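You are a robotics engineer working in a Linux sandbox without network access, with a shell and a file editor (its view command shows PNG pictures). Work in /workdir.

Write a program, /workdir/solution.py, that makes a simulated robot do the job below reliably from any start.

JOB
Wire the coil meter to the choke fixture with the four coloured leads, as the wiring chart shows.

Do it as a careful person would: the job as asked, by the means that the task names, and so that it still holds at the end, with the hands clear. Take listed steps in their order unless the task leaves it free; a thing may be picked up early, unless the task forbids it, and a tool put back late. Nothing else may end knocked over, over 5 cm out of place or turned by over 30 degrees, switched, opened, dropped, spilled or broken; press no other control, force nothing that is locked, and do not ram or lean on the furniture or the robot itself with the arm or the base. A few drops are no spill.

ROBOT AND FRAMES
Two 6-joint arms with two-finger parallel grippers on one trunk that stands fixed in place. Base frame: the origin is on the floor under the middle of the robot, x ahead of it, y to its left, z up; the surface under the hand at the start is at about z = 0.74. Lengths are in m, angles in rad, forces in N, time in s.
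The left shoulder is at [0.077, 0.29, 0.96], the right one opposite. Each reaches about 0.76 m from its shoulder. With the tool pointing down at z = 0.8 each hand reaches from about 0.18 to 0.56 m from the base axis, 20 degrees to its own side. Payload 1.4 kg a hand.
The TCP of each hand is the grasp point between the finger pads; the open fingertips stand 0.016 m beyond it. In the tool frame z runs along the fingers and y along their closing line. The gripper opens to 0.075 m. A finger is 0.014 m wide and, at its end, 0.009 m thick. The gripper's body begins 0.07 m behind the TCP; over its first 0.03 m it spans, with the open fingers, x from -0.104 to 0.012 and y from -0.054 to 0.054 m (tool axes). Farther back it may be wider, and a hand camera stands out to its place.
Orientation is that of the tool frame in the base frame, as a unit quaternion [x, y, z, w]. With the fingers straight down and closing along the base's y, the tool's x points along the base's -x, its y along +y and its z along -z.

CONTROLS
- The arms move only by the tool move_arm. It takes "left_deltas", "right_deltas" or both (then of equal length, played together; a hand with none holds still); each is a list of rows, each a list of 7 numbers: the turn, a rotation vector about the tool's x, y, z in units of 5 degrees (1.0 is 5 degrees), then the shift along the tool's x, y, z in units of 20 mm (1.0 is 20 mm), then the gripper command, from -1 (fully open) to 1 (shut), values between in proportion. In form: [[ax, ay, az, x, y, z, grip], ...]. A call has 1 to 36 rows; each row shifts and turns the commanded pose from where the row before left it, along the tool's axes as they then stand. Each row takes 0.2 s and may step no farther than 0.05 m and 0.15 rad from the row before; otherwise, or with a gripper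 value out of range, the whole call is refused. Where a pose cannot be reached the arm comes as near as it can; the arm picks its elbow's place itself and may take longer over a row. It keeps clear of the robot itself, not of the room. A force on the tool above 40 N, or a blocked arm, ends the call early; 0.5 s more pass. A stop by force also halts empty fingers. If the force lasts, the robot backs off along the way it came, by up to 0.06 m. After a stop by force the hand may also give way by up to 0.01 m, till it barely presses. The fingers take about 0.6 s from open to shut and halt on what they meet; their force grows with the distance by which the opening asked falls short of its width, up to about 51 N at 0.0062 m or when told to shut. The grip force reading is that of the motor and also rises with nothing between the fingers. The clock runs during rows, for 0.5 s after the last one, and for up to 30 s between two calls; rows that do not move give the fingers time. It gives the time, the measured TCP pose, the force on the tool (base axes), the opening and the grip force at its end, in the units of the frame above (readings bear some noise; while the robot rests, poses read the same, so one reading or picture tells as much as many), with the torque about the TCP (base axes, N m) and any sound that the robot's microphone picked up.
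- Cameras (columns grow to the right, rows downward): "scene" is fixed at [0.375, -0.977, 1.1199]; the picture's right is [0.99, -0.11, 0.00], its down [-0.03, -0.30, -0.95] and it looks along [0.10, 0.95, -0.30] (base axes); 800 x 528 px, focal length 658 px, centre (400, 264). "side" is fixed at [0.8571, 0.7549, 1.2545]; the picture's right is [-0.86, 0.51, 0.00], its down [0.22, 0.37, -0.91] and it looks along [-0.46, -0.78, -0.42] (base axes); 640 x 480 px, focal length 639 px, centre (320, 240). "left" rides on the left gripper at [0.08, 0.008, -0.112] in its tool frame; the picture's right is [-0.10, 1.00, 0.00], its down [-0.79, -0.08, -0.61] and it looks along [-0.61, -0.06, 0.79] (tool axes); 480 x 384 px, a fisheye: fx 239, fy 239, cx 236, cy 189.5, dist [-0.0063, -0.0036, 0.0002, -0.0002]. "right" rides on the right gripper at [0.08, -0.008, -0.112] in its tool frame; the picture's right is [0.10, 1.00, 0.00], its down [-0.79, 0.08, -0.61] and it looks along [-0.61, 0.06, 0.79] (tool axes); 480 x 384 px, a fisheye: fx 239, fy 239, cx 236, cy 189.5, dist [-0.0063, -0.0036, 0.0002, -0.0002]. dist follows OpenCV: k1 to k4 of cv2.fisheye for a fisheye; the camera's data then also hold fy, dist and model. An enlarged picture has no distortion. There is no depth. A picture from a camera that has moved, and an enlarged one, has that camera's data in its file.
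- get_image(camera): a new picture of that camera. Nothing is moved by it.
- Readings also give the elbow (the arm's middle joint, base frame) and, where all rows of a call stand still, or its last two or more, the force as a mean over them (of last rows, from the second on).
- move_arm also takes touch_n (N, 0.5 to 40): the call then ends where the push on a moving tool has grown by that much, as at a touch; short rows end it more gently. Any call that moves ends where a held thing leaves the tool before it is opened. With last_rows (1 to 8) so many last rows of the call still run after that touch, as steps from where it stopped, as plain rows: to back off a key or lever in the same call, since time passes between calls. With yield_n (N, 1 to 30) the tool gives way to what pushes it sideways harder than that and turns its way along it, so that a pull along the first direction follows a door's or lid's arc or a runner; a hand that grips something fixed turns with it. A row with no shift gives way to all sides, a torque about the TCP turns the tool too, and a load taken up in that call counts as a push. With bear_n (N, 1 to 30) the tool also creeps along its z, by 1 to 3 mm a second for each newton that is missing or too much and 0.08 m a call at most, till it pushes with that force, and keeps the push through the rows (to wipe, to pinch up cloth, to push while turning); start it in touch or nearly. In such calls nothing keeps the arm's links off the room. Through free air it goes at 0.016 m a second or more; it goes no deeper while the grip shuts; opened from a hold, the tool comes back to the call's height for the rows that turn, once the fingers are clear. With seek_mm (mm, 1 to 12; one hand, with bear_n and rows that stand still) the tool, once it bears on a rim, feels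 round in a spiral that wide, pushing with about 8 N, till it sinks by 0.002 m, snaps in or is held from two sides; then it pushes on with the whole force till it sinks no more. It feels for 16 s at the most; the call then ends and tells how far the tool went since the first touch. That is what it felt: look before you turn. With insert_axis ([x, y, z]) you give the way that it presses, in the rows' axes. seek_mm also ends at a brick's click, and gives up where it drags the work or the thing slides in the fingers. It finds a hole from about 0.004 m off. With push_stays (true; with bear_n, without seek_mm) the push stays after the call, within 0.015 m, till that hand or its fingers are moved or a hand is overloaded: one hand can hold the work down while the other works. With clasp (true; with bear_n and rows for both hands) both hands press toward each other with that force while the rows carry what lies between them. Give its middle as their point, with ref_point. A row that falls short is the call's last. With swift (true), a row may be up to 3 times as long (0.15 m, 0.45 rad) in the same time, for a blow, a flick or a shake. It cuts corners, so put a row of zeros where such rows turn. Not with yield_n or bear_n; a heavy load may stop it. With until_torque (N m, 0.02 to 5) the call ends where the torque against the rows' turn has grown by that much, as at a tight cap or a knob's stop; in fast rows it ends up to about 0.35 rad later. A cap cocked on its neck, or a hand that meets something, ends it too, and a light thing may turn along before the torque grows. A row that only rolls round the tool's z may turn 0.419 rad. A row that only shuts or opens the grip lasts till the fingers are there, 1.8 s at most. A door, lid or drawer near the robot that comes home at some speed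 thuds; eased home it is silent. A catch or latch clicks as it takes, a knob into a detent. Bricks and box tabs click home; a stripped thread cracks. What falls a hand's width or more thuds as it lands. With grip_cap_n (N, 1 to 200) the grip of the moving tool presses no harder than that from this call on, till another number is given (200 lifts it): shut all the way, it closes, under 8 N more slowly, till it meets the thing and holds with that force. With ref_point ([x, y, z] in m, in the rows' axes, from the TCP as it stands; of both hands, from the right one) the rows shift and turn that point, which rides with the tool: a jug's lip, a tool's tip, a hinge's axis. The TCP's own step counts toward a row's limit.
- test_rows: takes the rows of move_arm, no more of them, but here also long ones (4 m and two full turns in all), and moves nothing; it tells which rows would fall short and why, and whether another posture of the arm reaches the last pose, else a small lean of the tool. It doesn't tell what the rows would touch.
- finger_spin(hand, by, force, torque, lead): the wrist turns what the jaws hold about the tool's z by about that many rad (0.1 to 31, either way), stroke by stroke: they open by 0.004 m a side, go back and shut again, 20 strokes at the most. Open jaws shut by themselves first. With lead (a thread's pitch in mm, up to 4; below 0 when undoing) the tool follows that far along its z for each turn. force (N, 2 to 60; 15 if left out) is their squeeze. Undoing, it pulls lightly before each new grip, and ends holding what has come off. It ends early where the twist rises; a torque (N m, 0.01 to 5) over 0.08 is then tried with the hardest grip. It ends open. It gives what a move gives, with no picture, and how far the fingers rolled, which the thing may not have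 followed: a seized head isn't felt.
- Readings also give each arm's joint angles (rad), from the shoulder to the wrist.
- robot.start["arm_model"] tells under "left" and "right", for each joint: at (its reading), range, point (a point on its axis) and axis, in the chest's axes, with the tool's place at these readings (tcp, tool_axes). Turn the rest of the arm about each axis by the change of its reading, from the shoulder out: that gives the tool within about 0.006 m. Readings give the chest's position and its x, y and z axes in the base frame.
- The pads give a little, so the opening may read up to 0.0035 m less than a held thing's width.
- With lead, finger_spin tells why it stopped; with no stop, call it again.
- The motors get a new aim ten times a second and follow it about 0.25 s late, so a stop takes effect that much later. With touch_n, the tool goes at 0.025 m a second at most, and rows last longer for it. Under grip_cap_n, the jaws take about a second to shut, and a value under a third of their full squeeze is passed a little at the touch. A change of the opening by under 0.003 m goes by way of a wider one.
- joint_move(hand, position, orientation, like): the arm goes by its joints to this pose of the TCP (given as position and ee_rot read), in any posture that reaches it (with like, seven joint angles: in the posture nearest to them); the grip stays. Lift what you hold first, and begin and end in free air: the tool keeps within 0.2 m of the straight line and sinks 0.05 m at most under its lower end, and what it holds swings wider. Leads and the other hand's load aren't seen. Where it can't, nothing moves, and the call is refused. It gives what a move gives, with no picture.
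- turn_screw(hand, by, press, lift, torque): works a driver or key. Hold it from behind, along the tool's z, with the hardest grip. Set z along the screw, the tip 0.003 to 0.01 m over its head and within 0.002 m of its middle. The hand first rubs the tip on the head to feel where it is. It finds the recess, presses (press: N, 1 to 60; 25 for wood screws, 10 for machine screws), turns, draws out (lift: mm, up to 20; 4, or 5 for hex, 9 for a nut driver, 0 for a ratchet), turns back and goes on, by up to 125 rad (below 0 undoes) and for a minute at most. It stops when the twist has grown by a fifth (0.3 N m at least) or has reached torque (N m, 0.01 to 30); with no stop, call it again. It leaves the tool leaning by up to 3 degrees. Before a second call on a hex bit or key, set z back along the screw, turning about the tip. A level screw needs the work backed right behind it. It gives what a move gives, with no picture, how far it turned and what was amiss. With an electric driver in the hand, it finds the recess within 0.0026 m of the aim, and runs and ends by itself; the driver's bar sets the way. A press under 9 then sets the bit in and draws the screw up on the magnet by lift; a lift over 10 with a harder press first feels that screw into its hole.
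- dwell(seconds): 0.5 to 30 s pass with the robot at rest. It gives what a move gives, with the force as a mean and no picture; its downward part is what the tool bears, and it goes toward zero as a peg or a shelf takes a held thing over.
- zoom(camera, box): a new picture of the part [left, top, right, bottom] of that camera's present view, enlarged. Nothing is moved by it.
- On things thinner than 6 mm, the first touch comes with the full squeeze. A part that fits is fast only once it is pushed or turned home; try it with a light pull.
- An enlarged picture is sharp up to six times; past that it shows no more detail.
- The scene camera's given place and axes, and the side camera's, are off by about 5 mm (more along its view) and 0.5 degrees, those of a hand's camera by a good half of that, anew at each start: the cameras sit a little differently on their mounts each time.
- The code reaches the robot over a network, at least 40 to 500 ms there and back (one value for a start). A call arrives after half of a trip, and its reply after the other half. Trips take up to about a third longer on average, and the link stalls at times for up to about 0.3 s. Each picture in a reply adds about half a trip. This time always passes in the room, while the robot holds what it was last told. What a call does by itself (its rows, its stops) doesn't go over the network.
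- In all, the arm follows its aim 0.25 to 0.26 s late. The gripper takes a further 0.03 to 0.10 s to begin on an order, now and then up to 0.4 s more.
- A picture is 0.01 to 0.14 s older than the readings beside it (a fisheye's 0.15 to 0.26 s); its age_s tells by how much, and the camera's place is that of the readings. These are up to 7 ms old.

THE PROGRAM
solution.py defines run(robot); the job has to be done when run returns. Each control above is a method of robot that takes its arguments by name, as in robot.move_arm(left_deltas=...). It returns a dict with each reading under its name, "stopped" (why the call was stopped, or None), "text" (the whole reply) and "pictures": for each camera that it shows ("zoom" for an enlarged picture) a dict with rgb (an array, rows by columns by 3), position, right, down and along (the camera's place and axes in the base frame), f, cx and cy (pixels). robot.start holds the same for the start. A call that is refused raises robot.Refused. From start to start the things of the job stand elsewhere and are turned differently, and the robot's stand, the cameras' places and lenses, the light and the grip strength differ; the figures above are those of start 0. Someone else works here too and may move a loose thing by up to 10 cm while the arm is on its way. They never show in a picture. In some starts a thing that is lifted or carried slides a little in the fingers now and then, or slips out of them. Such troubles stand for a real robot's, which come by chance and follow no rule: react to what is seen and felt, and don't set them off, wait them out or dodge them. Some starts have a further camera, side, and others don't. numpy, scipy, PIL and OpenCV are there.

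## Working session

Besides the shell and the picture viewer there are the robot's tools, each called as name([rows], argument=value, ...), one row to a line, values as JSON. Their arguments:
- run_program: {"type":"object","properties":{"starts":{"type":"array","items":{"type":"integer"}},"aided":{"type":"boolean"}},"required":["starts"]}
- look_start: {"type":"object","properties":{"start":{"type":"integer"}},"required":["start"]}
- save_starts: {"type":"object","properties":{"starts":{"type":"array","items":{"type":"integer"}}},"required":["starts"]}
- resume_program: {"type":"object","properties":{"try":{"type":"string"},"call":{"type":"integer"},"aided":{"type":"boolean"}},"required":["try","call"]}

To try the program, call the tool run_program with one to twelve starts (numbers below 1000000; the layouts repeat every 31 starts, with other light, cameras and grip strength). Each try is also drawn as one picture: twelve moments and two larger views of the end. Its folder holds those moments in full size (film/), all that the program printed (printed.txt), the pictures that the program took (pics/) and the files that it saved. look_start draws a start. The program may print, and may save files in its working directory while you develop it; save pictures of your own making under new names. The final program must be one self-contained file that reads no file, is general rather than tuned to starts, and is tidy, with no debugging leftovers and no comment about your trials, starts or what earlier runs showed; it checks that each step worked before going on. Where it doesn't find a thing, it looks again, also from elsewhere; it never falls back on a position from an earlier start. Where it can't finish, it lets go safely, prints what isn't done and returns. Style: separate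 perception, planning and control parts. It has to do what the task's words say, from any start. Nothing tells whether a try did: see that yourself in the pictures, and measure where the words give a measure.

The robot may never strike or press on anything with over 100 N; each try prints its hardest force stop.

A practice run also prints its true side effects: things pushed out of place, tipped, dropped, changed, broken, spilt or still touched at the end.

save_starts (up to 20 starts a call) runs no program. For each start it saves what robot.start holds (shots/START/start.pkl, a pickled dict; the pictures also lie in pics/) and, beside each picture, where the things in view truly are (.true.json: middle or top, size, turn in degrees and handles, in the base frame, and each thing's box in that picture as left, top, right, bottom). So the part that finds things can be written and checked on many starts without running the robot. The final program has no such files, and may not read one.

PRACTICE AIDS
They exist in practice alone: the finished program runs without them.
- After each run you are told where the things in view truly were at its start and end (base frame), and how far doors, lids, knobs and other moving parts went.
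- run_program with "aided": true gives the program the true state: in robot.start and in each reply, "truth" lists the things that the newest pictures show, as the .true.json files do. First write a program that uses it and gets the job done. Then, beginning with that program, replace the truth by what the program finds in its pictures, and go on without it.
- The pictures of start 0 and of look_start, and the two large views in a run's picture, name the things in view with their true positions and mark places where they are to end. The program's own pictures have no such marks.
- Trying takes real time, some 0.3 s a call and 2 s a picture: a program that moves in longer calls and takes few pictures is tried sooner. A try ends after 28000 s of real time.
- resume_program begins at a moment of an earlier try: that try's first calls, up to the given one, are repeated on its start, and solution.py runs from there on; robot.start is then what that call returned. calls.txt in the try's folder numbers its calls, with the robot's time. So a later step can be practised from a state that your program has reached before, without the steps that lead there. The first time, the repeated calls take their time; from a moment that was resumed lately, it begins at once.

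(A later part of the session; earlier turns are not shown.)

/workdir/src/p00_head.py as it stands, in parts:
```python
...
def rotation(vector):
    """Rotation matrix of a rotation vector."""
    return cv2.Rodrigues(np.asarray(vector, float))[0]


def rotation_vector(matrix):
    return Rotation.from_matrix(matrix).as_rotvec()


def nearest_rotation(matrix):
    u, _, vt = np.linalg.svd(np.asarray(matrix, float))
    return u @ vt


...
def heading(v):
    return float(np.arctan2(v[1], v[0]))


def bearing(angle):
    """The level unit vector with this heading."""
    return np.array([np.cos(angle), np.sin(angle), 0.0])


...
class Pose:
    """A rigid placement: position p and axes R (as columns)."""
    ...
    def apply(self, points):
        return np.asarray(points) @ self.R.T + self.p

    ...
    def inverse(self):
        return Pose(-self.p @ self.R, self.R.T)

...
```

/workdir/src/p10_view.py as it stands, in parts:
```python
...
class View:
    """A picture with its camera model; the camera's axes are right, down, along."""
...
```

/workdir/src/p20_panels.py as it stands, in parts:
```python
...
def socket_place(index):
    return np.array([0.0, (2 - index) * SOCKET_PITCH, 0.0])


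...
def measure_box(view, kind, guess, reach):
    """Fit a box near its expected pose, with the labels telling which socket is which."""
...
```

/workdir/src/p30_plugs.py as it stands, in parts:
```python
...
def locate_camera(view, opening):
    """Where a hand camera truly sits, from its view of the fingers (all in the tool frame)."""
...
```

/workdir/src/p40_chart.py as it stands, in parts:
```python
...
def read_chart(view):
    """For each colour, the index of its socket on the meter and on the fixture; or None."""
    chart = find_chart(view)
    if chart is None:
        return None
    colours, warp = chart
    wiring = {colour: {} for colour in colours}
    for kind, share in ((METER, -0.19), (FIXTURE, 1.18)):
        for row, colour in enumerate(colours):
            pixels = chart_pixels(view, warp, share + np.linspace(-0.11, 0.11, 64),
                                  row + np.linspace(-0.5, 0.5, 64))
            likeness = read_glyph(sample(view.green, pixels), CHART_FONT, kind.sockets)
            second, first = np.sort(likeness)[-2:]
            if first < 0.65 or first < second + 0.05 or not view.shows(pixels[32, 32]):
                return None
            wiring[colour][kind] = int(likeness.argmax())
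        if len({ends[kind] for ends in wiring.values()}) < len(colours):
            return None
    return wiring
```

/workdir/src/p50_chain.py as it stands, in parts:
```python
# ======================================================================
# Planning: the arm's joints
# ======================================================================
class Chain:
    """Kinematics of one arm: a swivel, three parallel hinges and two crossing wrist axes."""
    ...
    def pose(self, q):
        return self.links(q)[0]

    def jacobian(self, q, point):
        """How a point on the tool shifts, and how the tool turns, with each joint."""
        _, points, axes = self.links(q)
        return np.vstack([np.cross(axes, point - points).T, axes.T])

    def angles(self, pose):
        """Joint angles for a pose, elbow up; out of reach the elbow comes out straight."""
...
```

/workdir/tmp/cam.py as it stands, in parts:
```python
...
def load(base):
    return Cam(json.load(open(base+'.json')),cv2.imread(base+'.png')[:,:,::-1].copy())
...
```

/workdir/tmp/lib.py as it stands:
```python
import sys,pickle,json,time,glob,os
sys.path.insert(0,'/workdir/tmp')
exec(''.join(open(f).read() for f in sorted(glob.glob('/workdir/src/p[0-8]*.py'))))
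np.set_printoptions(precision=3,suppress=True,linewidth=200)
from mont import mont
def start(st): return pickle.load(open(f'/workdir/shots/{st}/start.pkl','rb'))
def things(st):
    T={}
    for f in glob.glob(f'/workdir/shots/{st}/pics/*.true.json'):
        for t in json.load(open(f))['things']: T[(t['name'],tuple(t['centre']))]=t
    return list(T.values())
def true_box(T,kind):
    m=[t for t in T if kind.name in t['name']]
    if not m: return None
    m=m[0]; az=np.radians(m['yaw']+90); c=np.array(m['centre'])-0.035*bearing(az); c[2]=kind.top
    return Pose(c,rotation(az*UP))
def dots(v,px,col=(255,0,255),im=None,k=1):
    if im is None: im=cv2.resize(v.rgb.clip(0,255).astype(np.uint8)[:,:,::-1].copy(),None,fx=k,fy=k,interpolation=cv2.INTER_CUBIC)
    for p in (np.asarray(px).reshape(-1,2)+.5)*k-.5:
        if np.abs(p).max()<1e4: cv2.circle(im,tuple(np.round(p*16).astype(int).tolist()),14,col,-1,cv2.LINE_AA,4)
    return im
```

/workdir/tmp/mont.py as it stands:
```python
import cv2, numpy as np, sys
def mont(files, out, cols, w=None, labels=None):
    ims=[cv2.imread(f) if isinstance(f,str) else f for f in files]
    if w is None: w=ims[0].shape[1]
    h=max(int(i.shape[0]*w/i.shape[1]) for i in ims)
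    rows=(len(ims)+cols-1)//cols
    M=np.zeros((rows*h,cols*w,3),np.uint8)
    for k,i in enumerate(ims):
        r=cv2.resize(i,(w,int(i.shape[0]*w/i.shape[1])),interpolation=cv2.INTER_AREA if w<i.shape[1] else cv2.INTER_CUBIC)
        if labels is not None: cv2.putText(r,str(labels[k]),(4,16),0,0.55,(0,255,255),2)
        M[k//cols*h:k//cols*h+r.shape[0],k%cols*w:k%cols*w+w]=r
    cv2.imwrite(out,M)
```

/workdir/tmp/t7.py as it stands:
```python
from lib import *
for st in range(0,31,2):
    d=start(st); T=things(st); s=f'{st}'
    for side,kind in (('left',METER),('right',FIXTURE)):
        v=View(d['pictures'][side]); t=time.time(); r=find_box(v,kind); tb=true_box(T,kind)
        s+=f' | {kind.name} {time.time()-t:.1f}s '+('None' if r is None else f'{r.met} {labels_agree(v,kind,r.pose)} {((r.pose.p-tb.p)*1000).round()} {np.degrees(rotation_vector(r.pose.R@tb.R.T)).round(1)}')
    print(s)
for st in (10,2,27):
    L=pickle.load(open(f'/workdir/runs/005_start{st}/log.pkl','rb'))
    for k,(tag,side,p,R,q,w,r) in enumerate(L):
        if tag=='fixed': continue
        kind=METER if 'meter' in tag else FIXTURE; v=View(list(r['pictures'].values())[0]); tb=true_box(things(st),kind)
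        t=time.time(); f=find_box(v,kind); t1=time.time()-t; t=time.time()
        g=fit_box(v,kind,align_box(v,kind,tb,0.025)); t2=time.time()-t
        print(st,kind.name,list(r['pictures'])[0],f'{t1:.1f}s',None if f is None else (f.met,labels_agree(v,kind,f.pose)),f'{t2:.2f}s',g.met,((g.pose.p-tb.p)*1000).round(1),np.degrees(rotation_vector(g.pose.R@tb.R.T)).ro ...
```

```bash
cd /workdir/tmp; sed -i 's/first < 0.65 or first < second + 0.05/first < 0.75 or first < second + 0.1/' ../src/p40_chart.py; cat > t15.py <<'E'
from lib import *
tiles=[]
COL={'red':(0,0,255),'yellow':(0,200,220),'blue':(255,0,0),'green':(0,160,0)}
def P(p): return (int(200-p[1]*300),int(290-p[0]*300))
for st in range(31):
    T=things(st); im=np.full((290,400,3),255,np.uint8)
    cv2.rectangle(im,P((0.14,.42)),P((0,-.42)),(90,90,90),-1)
    for x in (0.2,.3,.4,.5,.6): cv2.line(im,P((x,.7)),P((x,-.7)),(230,230,230))
    for y in (.29,-.29): cv2.circle(im,P((.077,y)),3,(0,255,255),-1)
    for k in KINDS:
        b=true_box(T,k)
        if b is None: continue
        cv2.polylines(im,[np.array([P(b.apply([x,y,0])) for x,y in ((BOX_FRONT,-.098),(BOX_FRONT,.098),(BOX_BACK,.098),(BOX_BACK,-.098))])],True,(0,0,0))
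        for i in range(5): cv2.circle(im,P(b.apply(socket_place(i))),2,(0,0,0))
    for t in T:
        c=np.array(t['centre'])
        if 'plug' in t['name']:
            h=bearing(np.radians(t['yaw']-90)); cv2.line(im,P(c-h*.025),P(c+h*.01),COL[t['name'].split()[0]],3); cv2.line(im,P(c),P(c+h*.03),(0,0,0),1)
        elif 'lead' in t['name']: cv2.circle(im,P(c),3,COL[t['name'].split()[0]],1)
        elif 'chart' in t['name'] or 'bin' in t['name']:
            a=np.radians(t['yaw']); R=rotation(a*UP); s=np.array(t['size'])/2
            cv2.polylines(im,[np.array([P(c+R@[i*s[0],j*s[1],0]) for i,j in ((1,1),(1,-1),(-1,-1),(-1,1))])],True,(200,0,200))
    cv2.putText(im,str(st),(5,20),0,.7,(0,0,0),2); cv2.rectangle(im,(0,0),(399,289),(0,0,0)); tiles.append(im)
mont(tiles[:16],'a.png',4); mont(tiles[16:],'b.png',4)
print([t for t in things(0) if 'chart' in t['name'] or 'bin' in t['name']], set(t['name'] for st in range(31) for t in things(st)))
E
python t15.py
```

```text
[] {'green lead', 'red lead', 'choke fixture', 'yellow plug', 'wiring chart', 'yellow lead', 'blue lead', 'red plug', 'coil meter', 'green plug', 'blue plug'}
```

View /workdir/tmp/a.png

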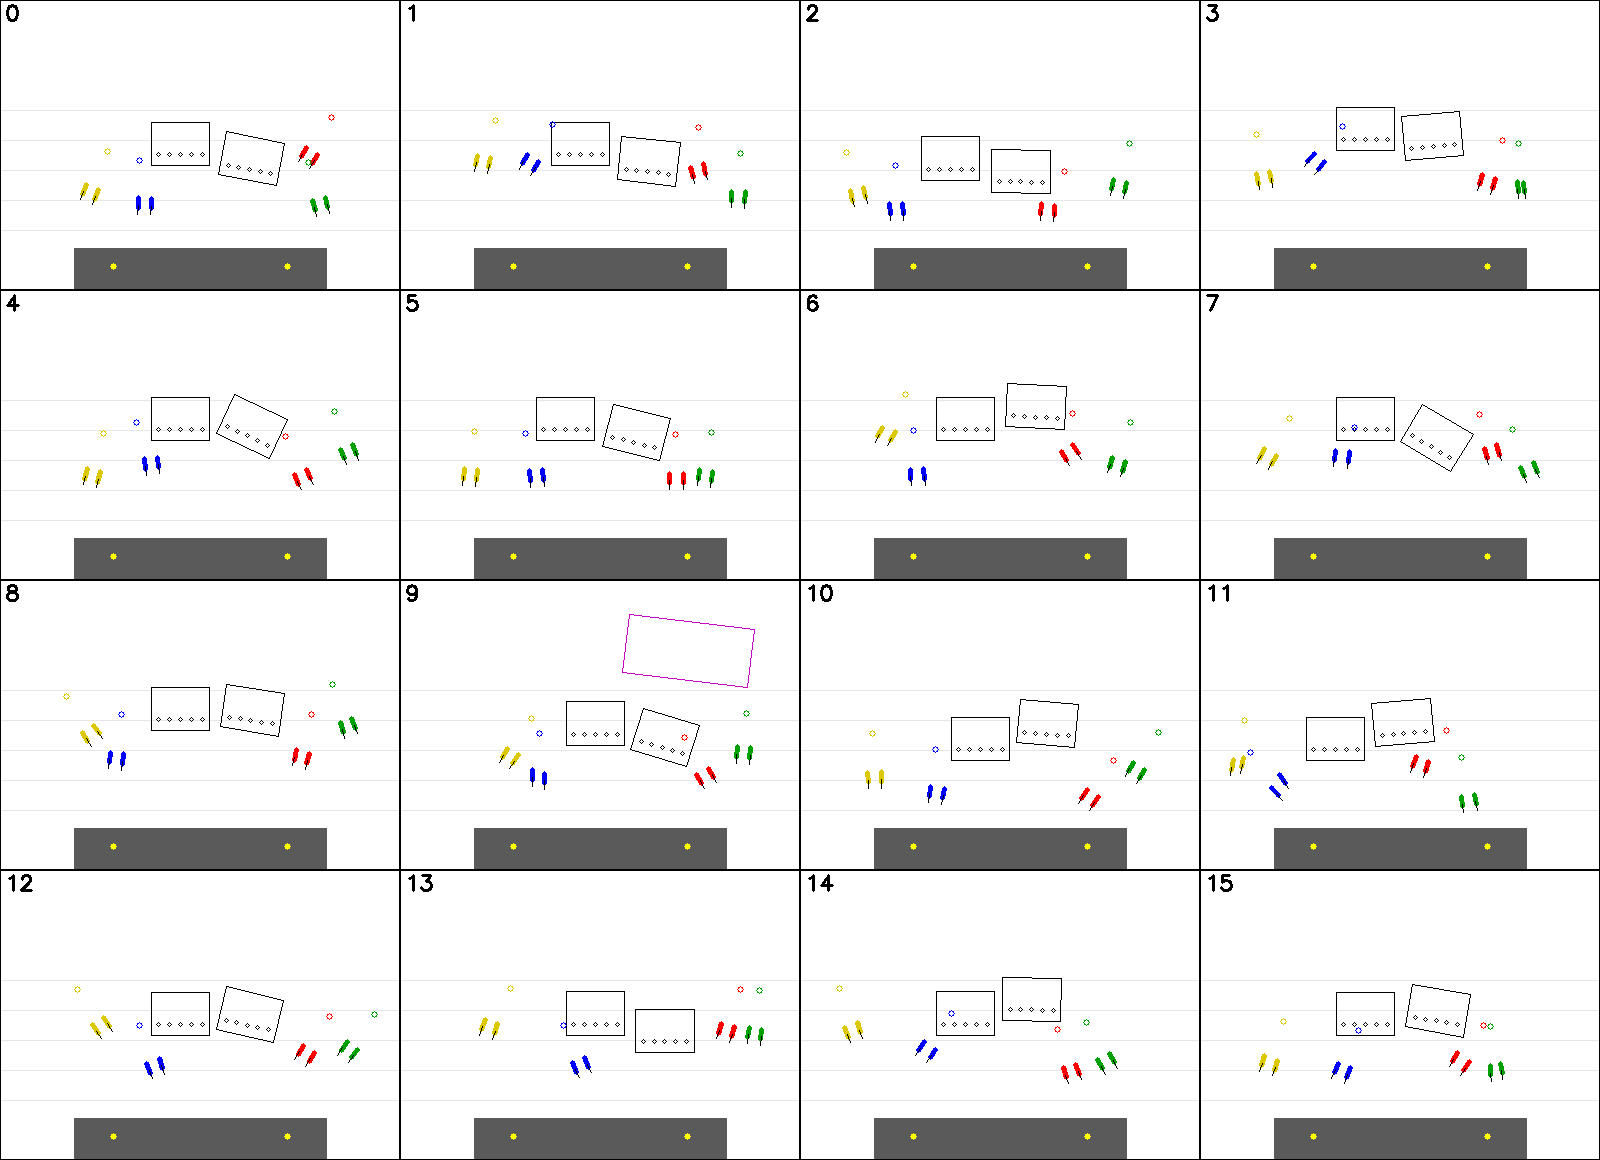

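View /workdir/tmp/b.png

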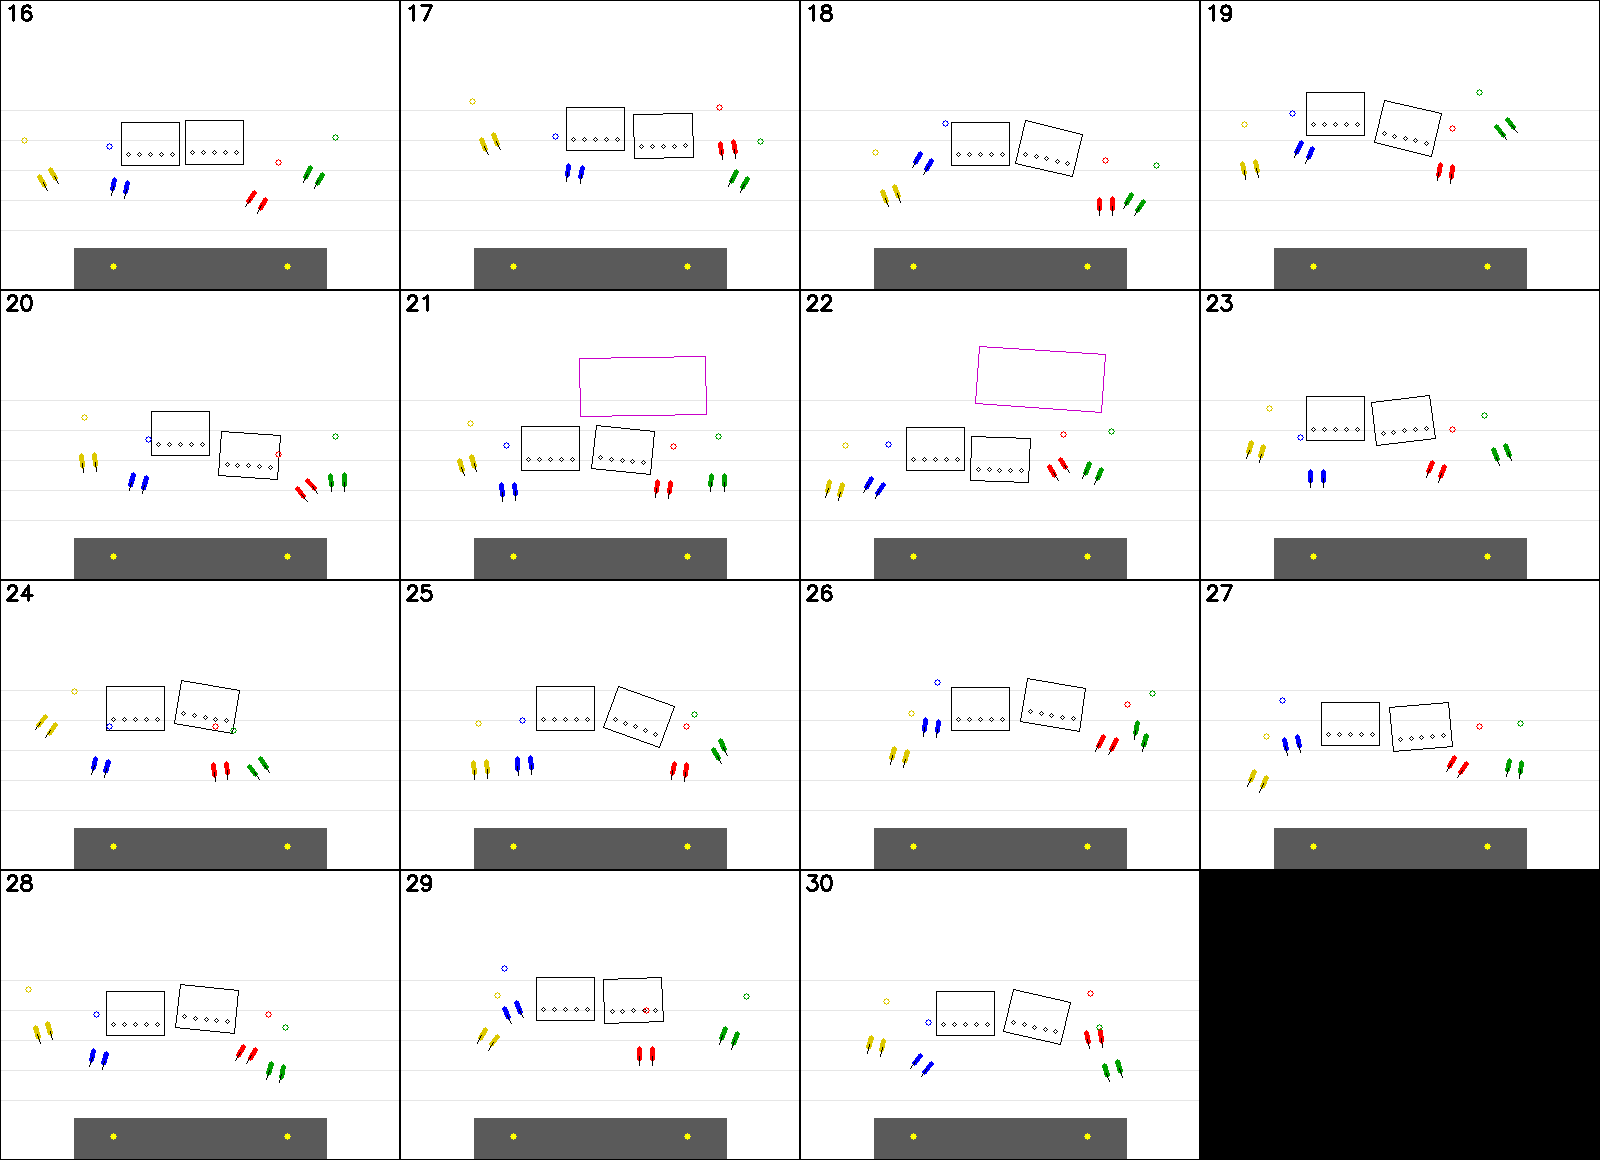

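```bash
cd /workdir/runs/011_start2; ls . film pics | head -70; cat calls.txt | tail -30
```

```text
.:
calls.txt
film
film.png
printed.txt
solution.py

film:
00_47s.png
01_47s.png
02_47s.png
03_53s.png
04_53s.png
05_53s.png
06_53s.png
07_53s.png
08_53s.png
09_56s.png
10_56s.png
11_56s.png
28 25.0 s move_arm
29 26.2 s move_arm
30 26.4 s zoom
31 28.3 s move_arm
32 28.5 s zoom
33 30.3 s move_arm
34 30.5 s zoom
35 32.2 s move_arm
36 32.3 s zoom
37 34.2 s move_arm
38 34.4 s zoom
39 36.8 s move_arm
40 36.9 s zoom
41 37.9 s zoom
42 39.5 s move_arm
43 39.7 s zoom
44 41.9 s move_arm
45 42.1 s zoom
46 44.3 s move_arm
47 44.5 s zoom
48 46.9 s move_arm
49 47.0 s zoom
50 48.9 s move_arm
51 50.2 s move_arm
52 51.5 s move_arm
53 52.6 s move_arm
54 53.5 s move_arm
55 53.7 s test_rows
56 54.6 s move_arm
57 55.4 s move_armls: cannot access 'pics': No such file or directory
```

```bash
cd /workdir/runs; ls 009_start2 009_start2/pics 009_start2/film 010_start2 2>/dev/null | head -80; python -c "
import cv2;print(cv2.imread('009_start2/film.png').shape)"
```

```text
009_start2:
calls.txt
film
film.png
log.pkl
log.txt
pics
printed.txt
solution.py

009_start2/film:
00_24s.png
01_30s.png
02_30s.png
03_37s.png
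04_42s.png
05_42s.png
06_47s.png
07_47s.png
08_53s.png
09_59s.png
10_59s.png
11_60s.png

009_start2/pics:
036_zoom.json
036_zoom.png
038_zoom.json
038_zoom.png
041_zoom.json
041_zoom.png
043_zoom.json
043_zoom.png
045_zoom.json
045_zoom.png
048_zoom.json
048_zoom.png
049_zoom.json
049_zoom.png
051_zoom.json
051_zoom.png
054_zoom.json
054_zoom.png
056_zoom.json
056_zoom.png
058_zoom.json
058_zoom.png
061_zoom.json
061_zoom.png
067_zoom.json
067_zoom.png
071_zoom.json
071_zoom.png
072_side.json
072_side.png

010_start2:
calls.txt
film
film.png
pics
printed.txt
solution.py
(1000, 1280, 3)
```

View /workdir/runs/009_start2/film.png

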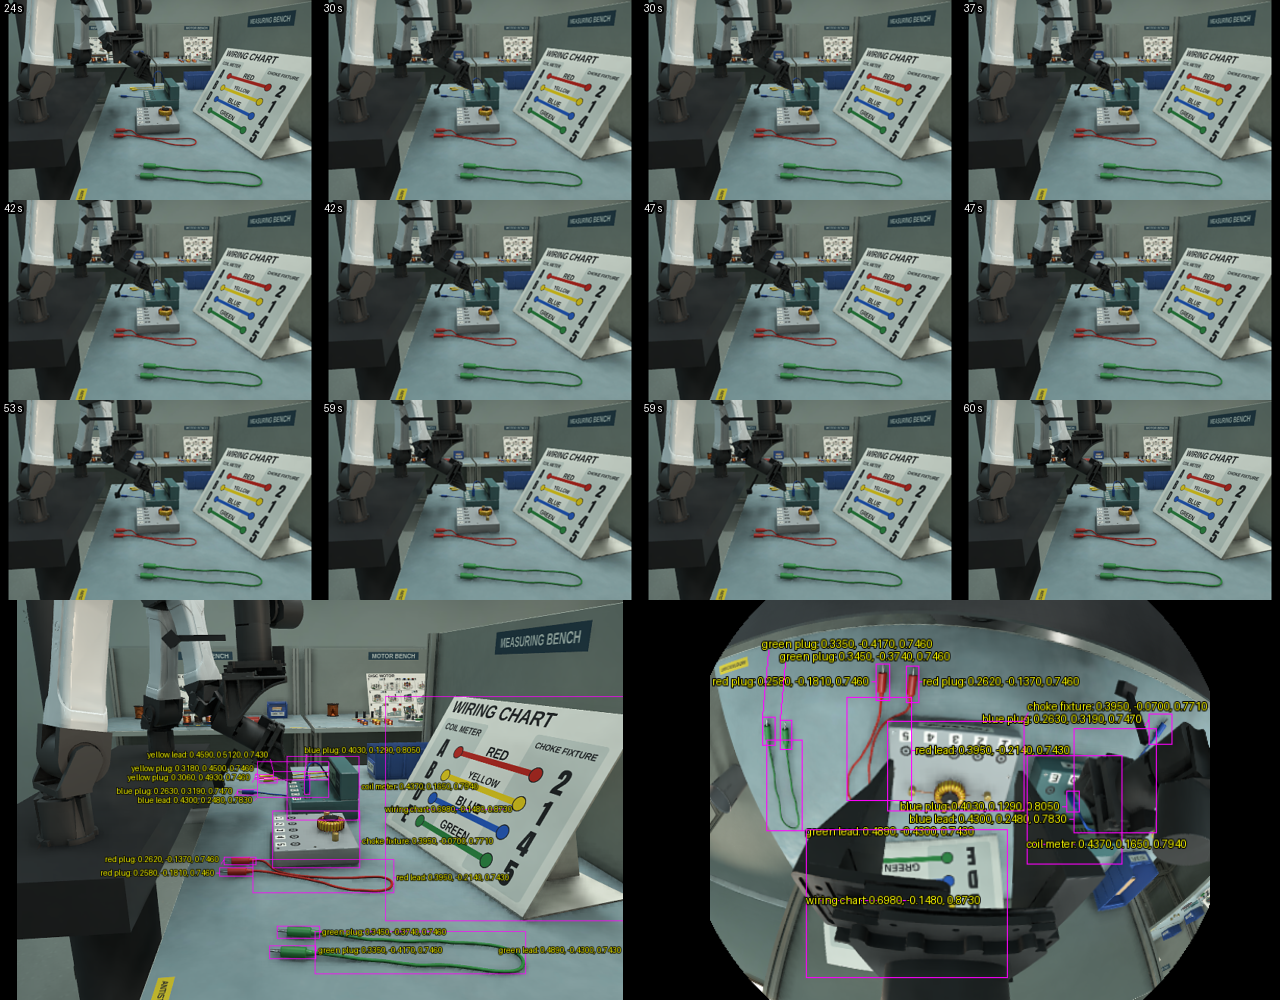

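```bash
cd /workdir/runs/009_start2; python -c "
import cv2,numpy as np
a=cv2.imread('pics/072_side.png');b=cv2.imread('pics/071_zoom.png');c=cv2.imread('pics/056_zoom.png');print(a.shape)
cv2.imwrite('/workdir/tmp/a.png',np.hstack([a,b,c]))"; cat log.txt | cut -c1-220 | tail -50
```

```text
(480, 640, 3)
step moved [ 17. -12. -34.  22.  14.  19.] lag [  1. -17.   2.  -6.  -2.  -3.] F [ 0.4  0.4 -0.7] 
LOOK start 221 True box [400.9 156.7 785.8] tip [13.8  -6.78 18.27] axis [1.3 3.9] [([0.414, 0.12, 0.833], 5)]
align moved [-16. -15.  85. -91. -51.  39.] lag [ -6. -18.   9.  -2. -12.   6.] F [-0.4 -0.7  0.5] 
   left [ 2.5 -2.   4.1]
LOOK align 238 True box [401.3 159.8 786.2] tip [ 1.53 -5.42 11.68] axis [ 1.1 -0.2] [([0.402, 0.123, 0.826], 1)]
align moved [-16.  13.  10.  -6. -23.   1.] lag [ -6.  -6.   8.  -8. -10.  -3.] F [ 0.1 -0.3  0.6] 
   left [-0.5 -0.3  0.9]
LOOK align 255 True box [401.5 160.  786.3] tip [-0.68 -0.48  4.38] axis [-0.1 -0.3] [([0.4, 0.128, 0.819], 2)]
align moved [ -5.  17.   8. -32.  -3.  -8.] lag [-1. -8.  0.  7.  3.  0.] F [0.9 0.  0.2] 
   left [ 0.1  1.3 -0.5]
LOOK align 239 True box [401.8 160.8 786.4] tip [-0.1   0.63  1.5 ] axis [ 0.1 -0.2] [([0.4, 0.129, 0.816], 2)]
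align moved [  6.   0. -15.  27.   8.   1.] lag [  0. -17.   3.   2.  -2.  -0.] F [-0.5  0.8 -1. ] 
   left [ 0.  -0.4 -0.9]
LOOK align 252 True box [401.2 159.1 786.4] tip [0.76 1.37 1.  ] axis [-0.3  0.4] [([0.401, 0.13, 0.816], 2)]
press 0 moved [  6.  20.   9. -42.   5.   8.] lag [ 0. -8.  7. -0. -3.  4.] F [0.5 0.2 1. ] 
     moved [ 0.904 -0.72  -1.228] [-0.3 -0.4  0.1]
LOOK press 0 219 True box [400.8 159.1 786.1] tip [ 1.29 -0.73 -0.93] axis [ 0.3 -0.3] [([0.402, 0.128, 0.814], 1)]
press 1.5 moved [  1.  11.   2. -16.   7.   3.] lag [  0.   4.  11.  24. -19.   2.] F [0.8 0.7 2.9] 
     moved [ 1.606 -0.273 -2.449] [-0.4 -0.6  0.5]
LOOK press 1.5 206 True box [400.6 159.2 785.9] tip [ 2.31 -0.4  -1.88] axis [ 0.8 -0.5] [([0.402, 0.128, 0.813], 1)]
press 3 moved [  2.  25.  -0. -26.   7.  -0.] lag [  0.   7.  17.  52. -34.   2.] F [0.2 0.6 5.2] 
     moved [ 2.333 -0.126 -6.507] [-0.2 -0.8  0.7]
LOOK press 3 186 True box [400.4 159.  785.6] tip [ 3.32  0.32 -5.51] axis [ 1.  -0.3] [([0.403, 0.129, 0.809], 1)]
press 5 moved [ -1.  18.   3. -22.  -4.  -1.] lag [  3.  16.  20.  88. -41.   4.] F [0.8 1.6 6.4] 
     moved [  1.867  -0.094 -10.429] [-0.3 -0.7  0.5]
LOOK press 5 182 True box [400.1 159.3 784.9] tip [ 3.33  0.25 -8.68] axis [ 1.  -0.3] [([0.403, 0.129, 0.806], 1)]
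press 8 moved [ 2.  4. -4.  7.  2.  1.] lag [  2.  25.  32. 130. -60.   3.] F [-0.2  0.9  7.5] 
     moved [  1.307  -0.236 -11.807] [-0.  -0.5  0.5]
LOOK press 8 186 True box [399.7 159.1 784.2] tip [ 3.19  0.29 -9.27] axis [ 0.9 -0.2] [([0.403, 0.129, 0.805], 1)]
press 12 moved [ -4.   2.   0.   6. -10.  -3.] lag [  7.  40.  44. 189. -74.   6.] F [ 1.   0.5 10.5] 
     moved [  0.048   0.49  -14.054] [0.1 0.1 0.2]
LOOK press 12 191 False box [398.6 159.9 783. ] tip [  3.16   0.31 -10.08] axis [ 0.7 -0.3] [([0.403, 0.129, 0.805], 1)]
push [0, 0, 0] moved [ 1. -4. -1. -8. 11.  2.] lag [ -0. -11.   6.   5. -18.   1.] F [-0.5  1.5 -0.1] 
     moved [  2.77    0.248 -10.438] [-0.2 -0.7  0.8]
push [0, 0, 3] moved [-4. -2. -0. -1. -2. -3.] lag [  3. -23.  -4. -46.  -2.   5.] F [ 2.4 -0.9 -2.5] 
     moved [ 3.731  0.951 -9.713] [-0.1 -0.8  0.8]
push [0, 0, 5] moved [ 3. -1.  1. -3.  2.  1.] lag [  0. -31. -12. -78.   5.   5.] F [ 0.9  0.7 -4.7] 
     moved [ 3.628 -0.023 -9.067] [-0.2 -1.   0.7]
push [0, 0, 0] moved [-1.  1.  0.  4. -2.  2.] lag [  1.  -9.   5.   6. -15.   1.] F [ 1.1  0.1 -0.3] 
     moved [  2.87    0.172 -10.133] [-0.3 -0.7  0.7]
LOOK pulled 184 True box [400.9 159.6 786.5] tip [  3.31   0.38 -10.03] axis [ 0.7 -0.2] [([0.403, 0.129, 0.805], 1)]
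open clk 58.2 p [0.39  0.126 0.814] err mm [ 0.9  1.4 -1.8] deg [0.3 0.2 0.4] F [ 0.8 -1.  -0.7] w 0.0301 0.1 q [ 0.67   0.337  2.653 -0.808  2.107  0.452] None 3.3s
back clk 59.3 p [0.357 0.125 0.833] err mm [ 2.7 -1.8 -2.2] deg [-0.1  0.1  0.2] F [ 2.  -0.7 -1.7] w 0.0301 0.1 q [ 0.754  0.162  2.738 -0.693  2.166  0.511] None 1.3s
LOOK back 235 False box [400.7 160.1 786.5] tip [-31.38  -1.81   7.45] axis [ 0.2 -0.7] [([0.403, 0.129, 0.805], 1)]
```

View /workdir/tmp/a.png

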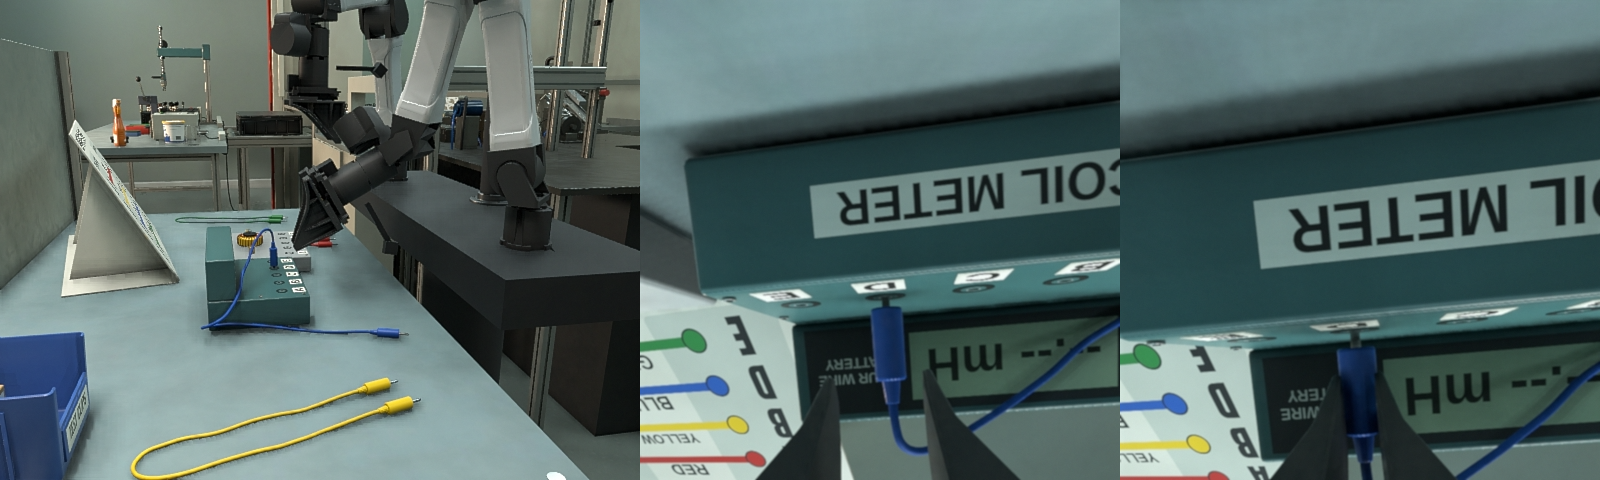

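```bash
cd /workdir/src; df -h /workdir | tail -1; git mv 2>/dev/null; mv p50_chain.py p05_chain.py; sed -i "s/# Planning: the arm's joints/# Geometry: the arm's joints/" p05_chain.py
cat > p45_estimate.py <<'E'


# ======================================================================
# Perception: where the hands and the boxes truly are
# ======================================================================

class Estimate:
    """A Kalman filter for the offset in each joint's reading and for the place of each box.

    The boxes stand level and at known heights, so every sighting of one also tells how the
    hand that saw it is truly placed.
    """

    SLOTS = {"left": np.arange(0, 6), "right": np.arange(6, 12),
             METER: np.arange(12, 15), FIXTURE: np.arange(15, 18)}

    def __init__(self):
        self.state, self.doubt, self.found = np.zeros(18), np.eye(18), set()

    def add_arm(self, side, chain, reading):
        shift = chain.jacobian(reading, chain.pose(reading).p)[:3]
        self.doubt[np.ix_(*[self.SLOTS[side]] * 2)] = np.linalg.inv(
            np.eye(6) / 0.05 ** 2 + shift.T @ shift / 0.008 ** 2)

    def offsets(self, side):
        return self.state[self.SLOTS[side]]

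    def box(self, kind):
        x, y, yaw = self.state[self.SLOTS[kind]]
        return Pose([x, y, kind.top], rotation(yaw * UP))

    def observe(self, side, chain, reading, kind, sighting):
        """Take in a sighting, given in the tool frame; False if it cannot be true."""
        arm, box = self.SLOTS[side], self.SLOTS[kind]
        for moved in (False, True)[kind not in self.found:]:
            prior, doubt = self.state.copy(), self.doubt.copy()
            doubt[arm, arm] += 0.001 ** 2
            doubt[box, box] += np.array([0.0004, 0.0004, 0.003]) ** 2
            if moved:
                seen = chain.pose(reading + prior[arm]) @ sighting.pose
                prior[box] = *seen.p[:2], heading(seen.R[:, 0])
                doubt[box], doubt[:, box] = 0, 0
                doubt[box, box] = 1
            state = prior
            for _ in range(3):
                seen = chain.pose(reading + state[arm]) @ sighting.pose
                x, y, yaw = state[box]
                miss = np.r_[[x, y, kind.top] - seen.p, rotation_vector(rotation(yaw * UP) @ seen.R.T)]
                slopes = np.zeros((6, 18))
                slopes[:, arm] = chain.jacobian(reading + state[arm], seen.p)
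                slopes[[0, 1, 5], box] = -1
                axes = np.kron(np.eye(2), seen.R)
                noise = (9 * axes @ sighting.doubt @ axes.T + np.diag([0.0007] * 3 + [0.004] * 3) ** 2
                         + 0.002 ** 2 * slopes[:, arm] @ slopes[:, arm].T)
                surprise = miss + slopes @ (state - prior)
                weight = np.linalg.inv(slopes @ doubt @ slopes.T + noise)
                gain = doubt @ slopes.T @ weight
                state = prior + gain @ surprise
            note("observe", side, kind.name, moved, sighting.met, miss * 1e3, surprise @ weight @ surprise, state[arm] * 57.3, state[box])  # DEV
            if surprise @ weight @ surprise < 35:
                self.state, self.doubt = state, doubt - gain @ slopes @ doubt
                self.found.add(kind)
                return True
        return False
E
cd ../tmp; cat >> lib.py <<'E'
def note(*a): print(*[round(x,3) if isinstance(x,float) else x for x in a])
E
cat > t16.py <<'E'
from lib import *
for st in (10,2,27):
    d=start(st); chest=Pose(d['chest position'],nearest_rotation(np.array(d['chest axes']).T)); E=Estimate(); C={};M={}
    for s in ('left','right'):
        C[s]=Chain(d['arm_model'][s],chest); P=Pose(d[s+'_position'],Rotation.from_quat(d[s+'_ee_rot']).as_matrix()); E.add_arm(s,C[s],C[s].angles(P))
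        v=View(d['pictures'][s]); v.pose=M[s]=P.inverse()@v.pose; p=locate_camera(v,0.075); print(s,M[s].p*1000,None if p is None else p*1000)
        if p is not None: M[s].p=p
    L=pickle.load(open(f'/workdir/runs/005_start{st}/log.pkl','rb'))
    for k,(tag,side,p,R,q,w,r) in enumerate(L):
        if tag=='fixed' or 'zoom' not in r['pictures']: continue
        kind=METER if 'meter' in tag else FIXTURE; v=View(list(r['pictures'].values())[0]); tb=true_box(things(st),kind)
        q=C[side].angles(Pose(p,R)); hand=C[side].pose(q+E.offsets(side)); v.pose=hand@M[side]
        g=measure_box(v,kind,E.box(kind) if kind in E.found else tb,0.04)
        if g is None: print('none',tag); continue
        pre=(g.pose.p-(E.box(kind).p if kind in E.found else tb.p))*1000
        print('   pre',pre.round(1),np.degrees(rotation_vector(g.pose.R@tb.R.T)).round(1),end=' ')
        ok=E.observe(side,C[side],q,kind,g._replace(pose=hand.inverse()@g.pose))
    for kind in E.found: print(kind.name,(E.box(kind).p-true_box(things(st),kind).p)*1000)
    print(np.sqrt(np.diag(E.doubt))[:12]*57)
E
python t16.py; python t7.py | head -16
```

```text
/dev/vda        252G  1.8G   80G   3% /
left [  81.151    7.465 -110.98 ] [  81.193    9.623 -113.895]
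right [  80.317   -7.968 -111.85 ] [  83.897   -6.054 -109.668]
   pre [-7.4 13.8  1.6] [1.4 5.9 0.7] observe left meter True 352 [  0.086  -0.034   0.055  -6.089 -23.44   -1.965] 8.076 [ 0.998 -0.886  1.137 -4.551  1.629 -1.533] [ 0.416  0.066 -0.038]
   pre [ 1.7 -1.2 -0.2] [ 0.5 -0.2 -1.9] observe left meter False 349 [-0.597  0.419  0.249 -3.221  5.779 -2.039] 1.152 [ 0.905 -1.272  1.709 -5.022  1.458 -1.377] [ 0.417  0.065 -0.032]
   pre [ 0.6 -0.5 -0. ] [ 0.3 -0.  -1.8] observe left meter False 352 [-0.241  0.307  0.071 -1.96   0.513 -0.604] 0.313 [ 0.864 -1.364  1.84  -5.119  1.421 -1.124] [ 0.417  0.065 -0.027]
   pre [1.  0.9 0.7] [-0.1 -0.5 -1.1] observe left meter False 352 [-0.662 -0.406 -0.369  0.898  4.357 -3.979] 1.4 [ 0.809 -1.104  1.454 -4.845  1.189 -1.165] [ 0.417  0.065 -0.024]
   pre [-1.1  1.9  0. ] [-0.1  0.  -0.7] observe left meter False 352 [ 0.394 -0.567  0.118  0.677 -3.182 -7.517] 2.809 [ 0.766 -0.853  1.011 -4.399  1.108 -0.991] [ 0.417  0.065 -0.019]
   pre [-9.1 -6.5 -0. ] [-1.3  4.7  1.1] observe right fixture True 331 [  0.18    0.018  -0.013   5.794 -26.431   2.506] 4.755 [ 0.284 -0.799  0.901 -3.369  0.118 -1.041] [ 0.461 -0.154 -0.043]
   pre [4.3 1.3 0.2] [-1.   0.   2.2] observe right fixture False 352 [-1.232 -0.714  0.312 -0.725  4.912 -0.071] 3.457 [-0.157 -1.603  2.151 -4.404 -0.348  0.39 ] [ 0.464 -0.154 -0.079]
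   pre [ 0.7 -0.5 -1. ] [ 0.2 -0.1  0.1] observe right fixture False 352 [-0.333  0.332  0.573 -2.083  2.192  2.74 ] 1.321 [-0.086 -1.506  1.948 -4.366 -0.388 -0.161] [ 0.465 -0.153 -0.072]
   pre [1.  0.4 0.6] [-0.  -0.5  0.5] observe right fixture False 352 [-0.631 -0.195 -0.283  1.112  5.549  3.117] 0.754 [-0.145 -1.392  1.806 -4.263 -0.574 -0.312] [ 0.465 -0.153 -0.072]
   pre [-1.8 -2.2 -0.7] [-0.1  0.   0. ] observe right fixture False 352 [ 0.756  0.821  0.579  0.934 -3.487  7.66 ] 2.803 [-0.255 -1.122  1.325 -3.909 -0.788 -0.22 ] [ 0.465 -0.152 -0.079]
fixture [11.727  2.548  0.   ]
meter [14.689  0.1    0.   ]
[1.324 0.461 0.601 0.415 0.349 0.484 1.486 0.442 0.546 0.388 0.355 0.383]
left [  80.7      8.434 -111.053] [  80.945    7.949 -109.994]
right [  80.185   -7.802 -111.806] [  78.724   -7.586 -110.172]
   pre [-1.7  3.4 -0.2] [1.4 0.3 5.4] observe left meter True 256 [ 0.016  0.008 -0.011 -2.925 -3.507 -0.493] 0.296 [-0.412 -0.146  0.14  -0.439 -1.054 -0.557] [0.403 0.165 0.096]
   pre [ 4.2 -2.1  0.6] [-1.7  0.5  5.1] observe left meter False 352 [-1.225  0.536  0.003  5.841  3.517  1.34 ] 4.482 [ 0.387 -0.99   1.309 -1.086  0.067 -3.678] [0.403 0.166 0.026]
   pre [-0.2 -1.2 -0.8] [-0.6  0.1  1.5] observe left meter False 352 [-0.159  0.62   0.508  5.736 -0.512  0.207] 1.642 [ 0.546 -0.991  1.248 -0.959  0.241 -4.389] [0.403 0.165 0.012]
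   pre [ 1.5 -1.4  1.3] [-1.  -0.8  0.7] observe left meter False 352 [-0.95   0.13  -0.555  4.256  6.998 -1.184] 2.711 [ 0.598 -0.701  0.913 -0.596 -0.011 -5.648] [ 0.402  0.164 -0.009]
   pre [-0.9  0.3  1.1] [-0.5 -0.2 -0.3] observe left meter False 352 [ 0.19  -0.22  -0.375  2.362 -0.871 -2.972] 1.973 [ 0.536 -0.484  0.614 -0.241 -0.209 -5.928] [ 0.401  0.164 -0.012]
   pre [-4.5 -4.1  2. ] [-0.1  2.4  1.1] observe right fixture True 300 [  0.03    0.003   0.105   1.378 -22.141   0.118] 0.688 [ 0.349 -0.127  0.227 -1.036  0.638 -0.346] [ 0.36  -0.072  0.016]
   pre [ 3.8  2.2 -0.4] [-0.4  0.9  2. ] observe right fixture False 352 [-1.079 -0.805  0.22  -4.203 -1.989 -1.31 ] 3.598 [ 0.279 -1.397  2.033 -2.504  0.739  0.473] [ 0.363 -0.071  0.001]
   pre [ 1.2 -0.3 -1. ] [0.4 0.1 0.7] observe right fixture False 352 [-0.512  0.2    0.572 -3.932 -0.055  3.225] 2.308 [ 0.431 -1.339  1.848 -2.452  0.851 -0.416] [ 0.364 -0.071  0.015]
   pre [ 0.9 -0.7  0.3] [-0.1 -0.2  1.3] observe right fixture False 352 [-0.493  0.307 -0.16   0.329  0.133  4.834] 1.147 [ 0.393 -1.106  1.534 -2.277  0.669 -0.409] [ 0.365 -0.07   0.011]
   pre [-0.7 -2.1  0.9] [-0.  -0.2  0.9] observe right fixture False 352 [ 0.117  0.649 -0.336 -0.64  -1.269  6.049] 3.182 [ 0.305 -0.762  1.047 -1.773  0.519 -0.014] [ 0.364 -0.07   0.001]
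fixture [ 3.846 -1.06   0.   ]
meter [-1.887 -0.62   0.   ]
[1.497 0.421 0.51  0.373 0.347 0.413 1.352 0.457 0.597 0.419 0.323 0.514]
left [  79.8      6.634 -111.042] [  81.545    7.323 -111.319]
right [  79.958   -8.01  -111.791] [  83.625   -8.068 -114.983]
   pre [-3.5  0.2 -1.2] [-0.5  2.1 -0. ] observe left meter True 333 [ 0.028 -0.004  0.042 -0.226 -9.581 -0.065] 0.763 [ 0.48  -0.4    0.313 -1.226  0.922 -0.018] [ 0.456  0.164 -0.012]
   pre [ 4.3 -2.3  3.4] [ 0.1 -0.9 -0.5] observe left meter False 352 [-1.576  0.681 -0.426 -1.921 10.088 -0.52 ] 3.556 [ 0.45  -1.21   1.689 -1.588  0.645 -0.754] [ 0.453  0.163 -0.023]
   pre [ 2.2 -1.1  0.6] [ 0.  -0.6 -1.3] observe left meter False 352 [-1.206  0.614 -0.116  2.425  8.022  1.784] 1.419 [ 0.381 -1.269  1.787 -1.517  0.524 -0.422] [ 0.453  0.163 -0.015]
   pre [1.8 0.6 0.4] [-0.3 -0.7 -0.4] observe left meter False 352 [-1.093 -0.409 -0.36   2.828  7.418 -2.597] 2.134 [ 0.334 -0.854  1.237 -1.166  0.26  -0.652] [ 0.453  0.162 -0.015]
   pre [-2.   1.6 -0.6] [-0.5  0.1 -0.3] observe left meter False 352 [ 0.741 -0.957  0.46   2.292 -5.726 -5.955] 4.858 [ 0.217 -0.513  0.628 -0.605 -0.01  -0.845] [ 0.452  0.162 -0.014]
   pre [-6.9 -3.9  0.4] [-0.   2.7 -1.5] observe right fixture True 316 [  0.104   0.019  -0.017   1.402 -16.29    0.269] 1.548 [ 0.559 -0.177  0.427 -1.69   1.079 -0.411] [ 0.444 -0.073  0.081]
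   pre [2.7 2.9 0.9] [ 0.9 -0.1 -0.3] observe right fixture False 352 [-1.377 -0.641 -0.084 -6.063  2.975 -1.473] 2.829 [ 0.695 -0.775  1.465 -2.058  1.205 -1.753] [ 0.444 -0.072  0.105]
   pre [ 2.5 -1.5 -0.8] [ 0.2 -0.2  0.8] observe right fixture False 352 [-1.322  0.92   0.491 -1.387  3.907  2.177] 2.649 [ 0.802 -0.729  1.353 -2.051  1.175 -2.423] [ 0.445 -0.071  0.117]
   pre [ 1.6 -1.6  0.6] [ 0.2 -0.3  1. ] observe right fixture False 352 [-0.926  0.749 -0.433 -2.128  1.026  5.338] 2.521 [ 0.778 -0.372  0.813 -1.73   0.929 -2.502] [ 0.445 -0.07   0.113]
   pre [-1.7 -2.5 -0.3] [0.1 0.4 0.7] observe right fixture False 352 [ 0.676  0.736  0.316 -0.452 -9.189  8.401] 5.409 [ 0.751 -0.169  0.394 -1.217  0.924 -2.239] [ 0.444 -0.071  0.106]
fixture [2.034 1.851 0.   ]
meter [ 0.079 -2.913  0.   ]
[1.556 0.437 0.51  0.44  0.368 0.405 1.311 0.476 0.616 0.414 0.371 0.466]
0 | meter 0.8s 262 1 [-3.  0.  6.] [-1.9 -2.3  1.5] | fixture 1.7s 303 3 [-7.  7.  2.] [ 1.1 -0.1 -1.7]
2 | meter 1.1s 322 1 [-1.  9.  3.] [ 0.5 -2.2  5.8] | fixture 1.6s 297 2 [-6. -4.  0.] [-0.3  0.6  1.3]
4 | meter 1.4s 313 2 [ -1. -17.   1.] [-1.4 -3.  -2.1] | fixture 1.1s 308 1 [ 3.  0. 14.] [-3.5 -4.7 -5.2]
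6 | meter 1.1s 335 2 [-13.  -7.   0.] [-0.2  0.1 -1.2] | fixture 1.4s 319 1 [ 3. 11.  7.] [-0.5 -6.1  0.6]
8 | meter 1.2s 315 2 [ -5. -23.  11.] [-3.3 -3.1 -0.7] | fixture 1.1s 247 1 [ 2. 15.  5.] [-0.2 -6.2 -2.8]
10 | meter 1.0s 299 2 [-11.  17.  -8.] [2.1 1.1 0.5] | fixture 1.0s 320 2 [ -8. -11.  -4.] [-2.7 -1.8  0.8]
12 | meter 1.1s 317 3 [ 5. -1.  3.] [ 1.3 -2.   1.2] | fixture 1.2s 303 2 [ 4. 10. 11.] [-2.3 -6.9  0.8]
14 | meter 1.1s 257 2 [-22.  -8.   0.] [-0.1 -0.2 -1.3] | fixture 1.1s 238 0 [-20. -14.  -8.] [-0.2 -2.5 -3. ]
16 | meter 1.3s 275 0 [-2.  5. -2.] [ 0.1 -3.2  3.6] | fixture 1.4s 300 2 [-20.   4.  -4.] [ 0.3 -4.2  2. ]
18 | meter 1.1s 314 3 [ 2. 23. -9.] [ 3.5 -2.3  1. ] | fixture 1.1s 312 3 [-2. -1.  3.] [-2.1 -3.8 -0.3]
20 | meter 1.2s 262 1 [-10. -13.   2.] [-0.1 -1.6 -2.4] | fixture 1.3s 308 1 [-10.  -3.  -3.] [-1.6  0.5 -0.6]
22 | meter 1.1s 351 5 [-3.  3. -2.] [ 0.8  0.7 -2.4] | fixture 1.7s 296 3 [-9. -6. -3.] [-0.7  1.  -0.6]
24 | meter 2.1s 256 1 [ -8. -31.   2.] [-1.6 -3.8 -5.5] | fixture 1.6s 247 0 [-13.  27.   9.] [-0.2 -2.4  1. ]
26 | meter 1.6s 244 2 [9. 6. 1.] [-0.1 -2.9  3.5] | fixture 1.7s 262 1 [-2.  8.  9.] [-0.3 -6.4 -3.5]
28 | meter 1.1s 338 4 [-3.  2. -0.] [-0.2 -1.7  2.3] | fixture 1.4s 311 0 [-11.   5.   7.] [-1.2 -4.9 -1.6]
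30 | meter 1.4s 285 2 [ -9. -22.   7.] [-2.5 -3.  -0.9] | fixture 1.4s 224 2 [-13.  -4.   3.] [-6.5 -3.6 -0.5]
```

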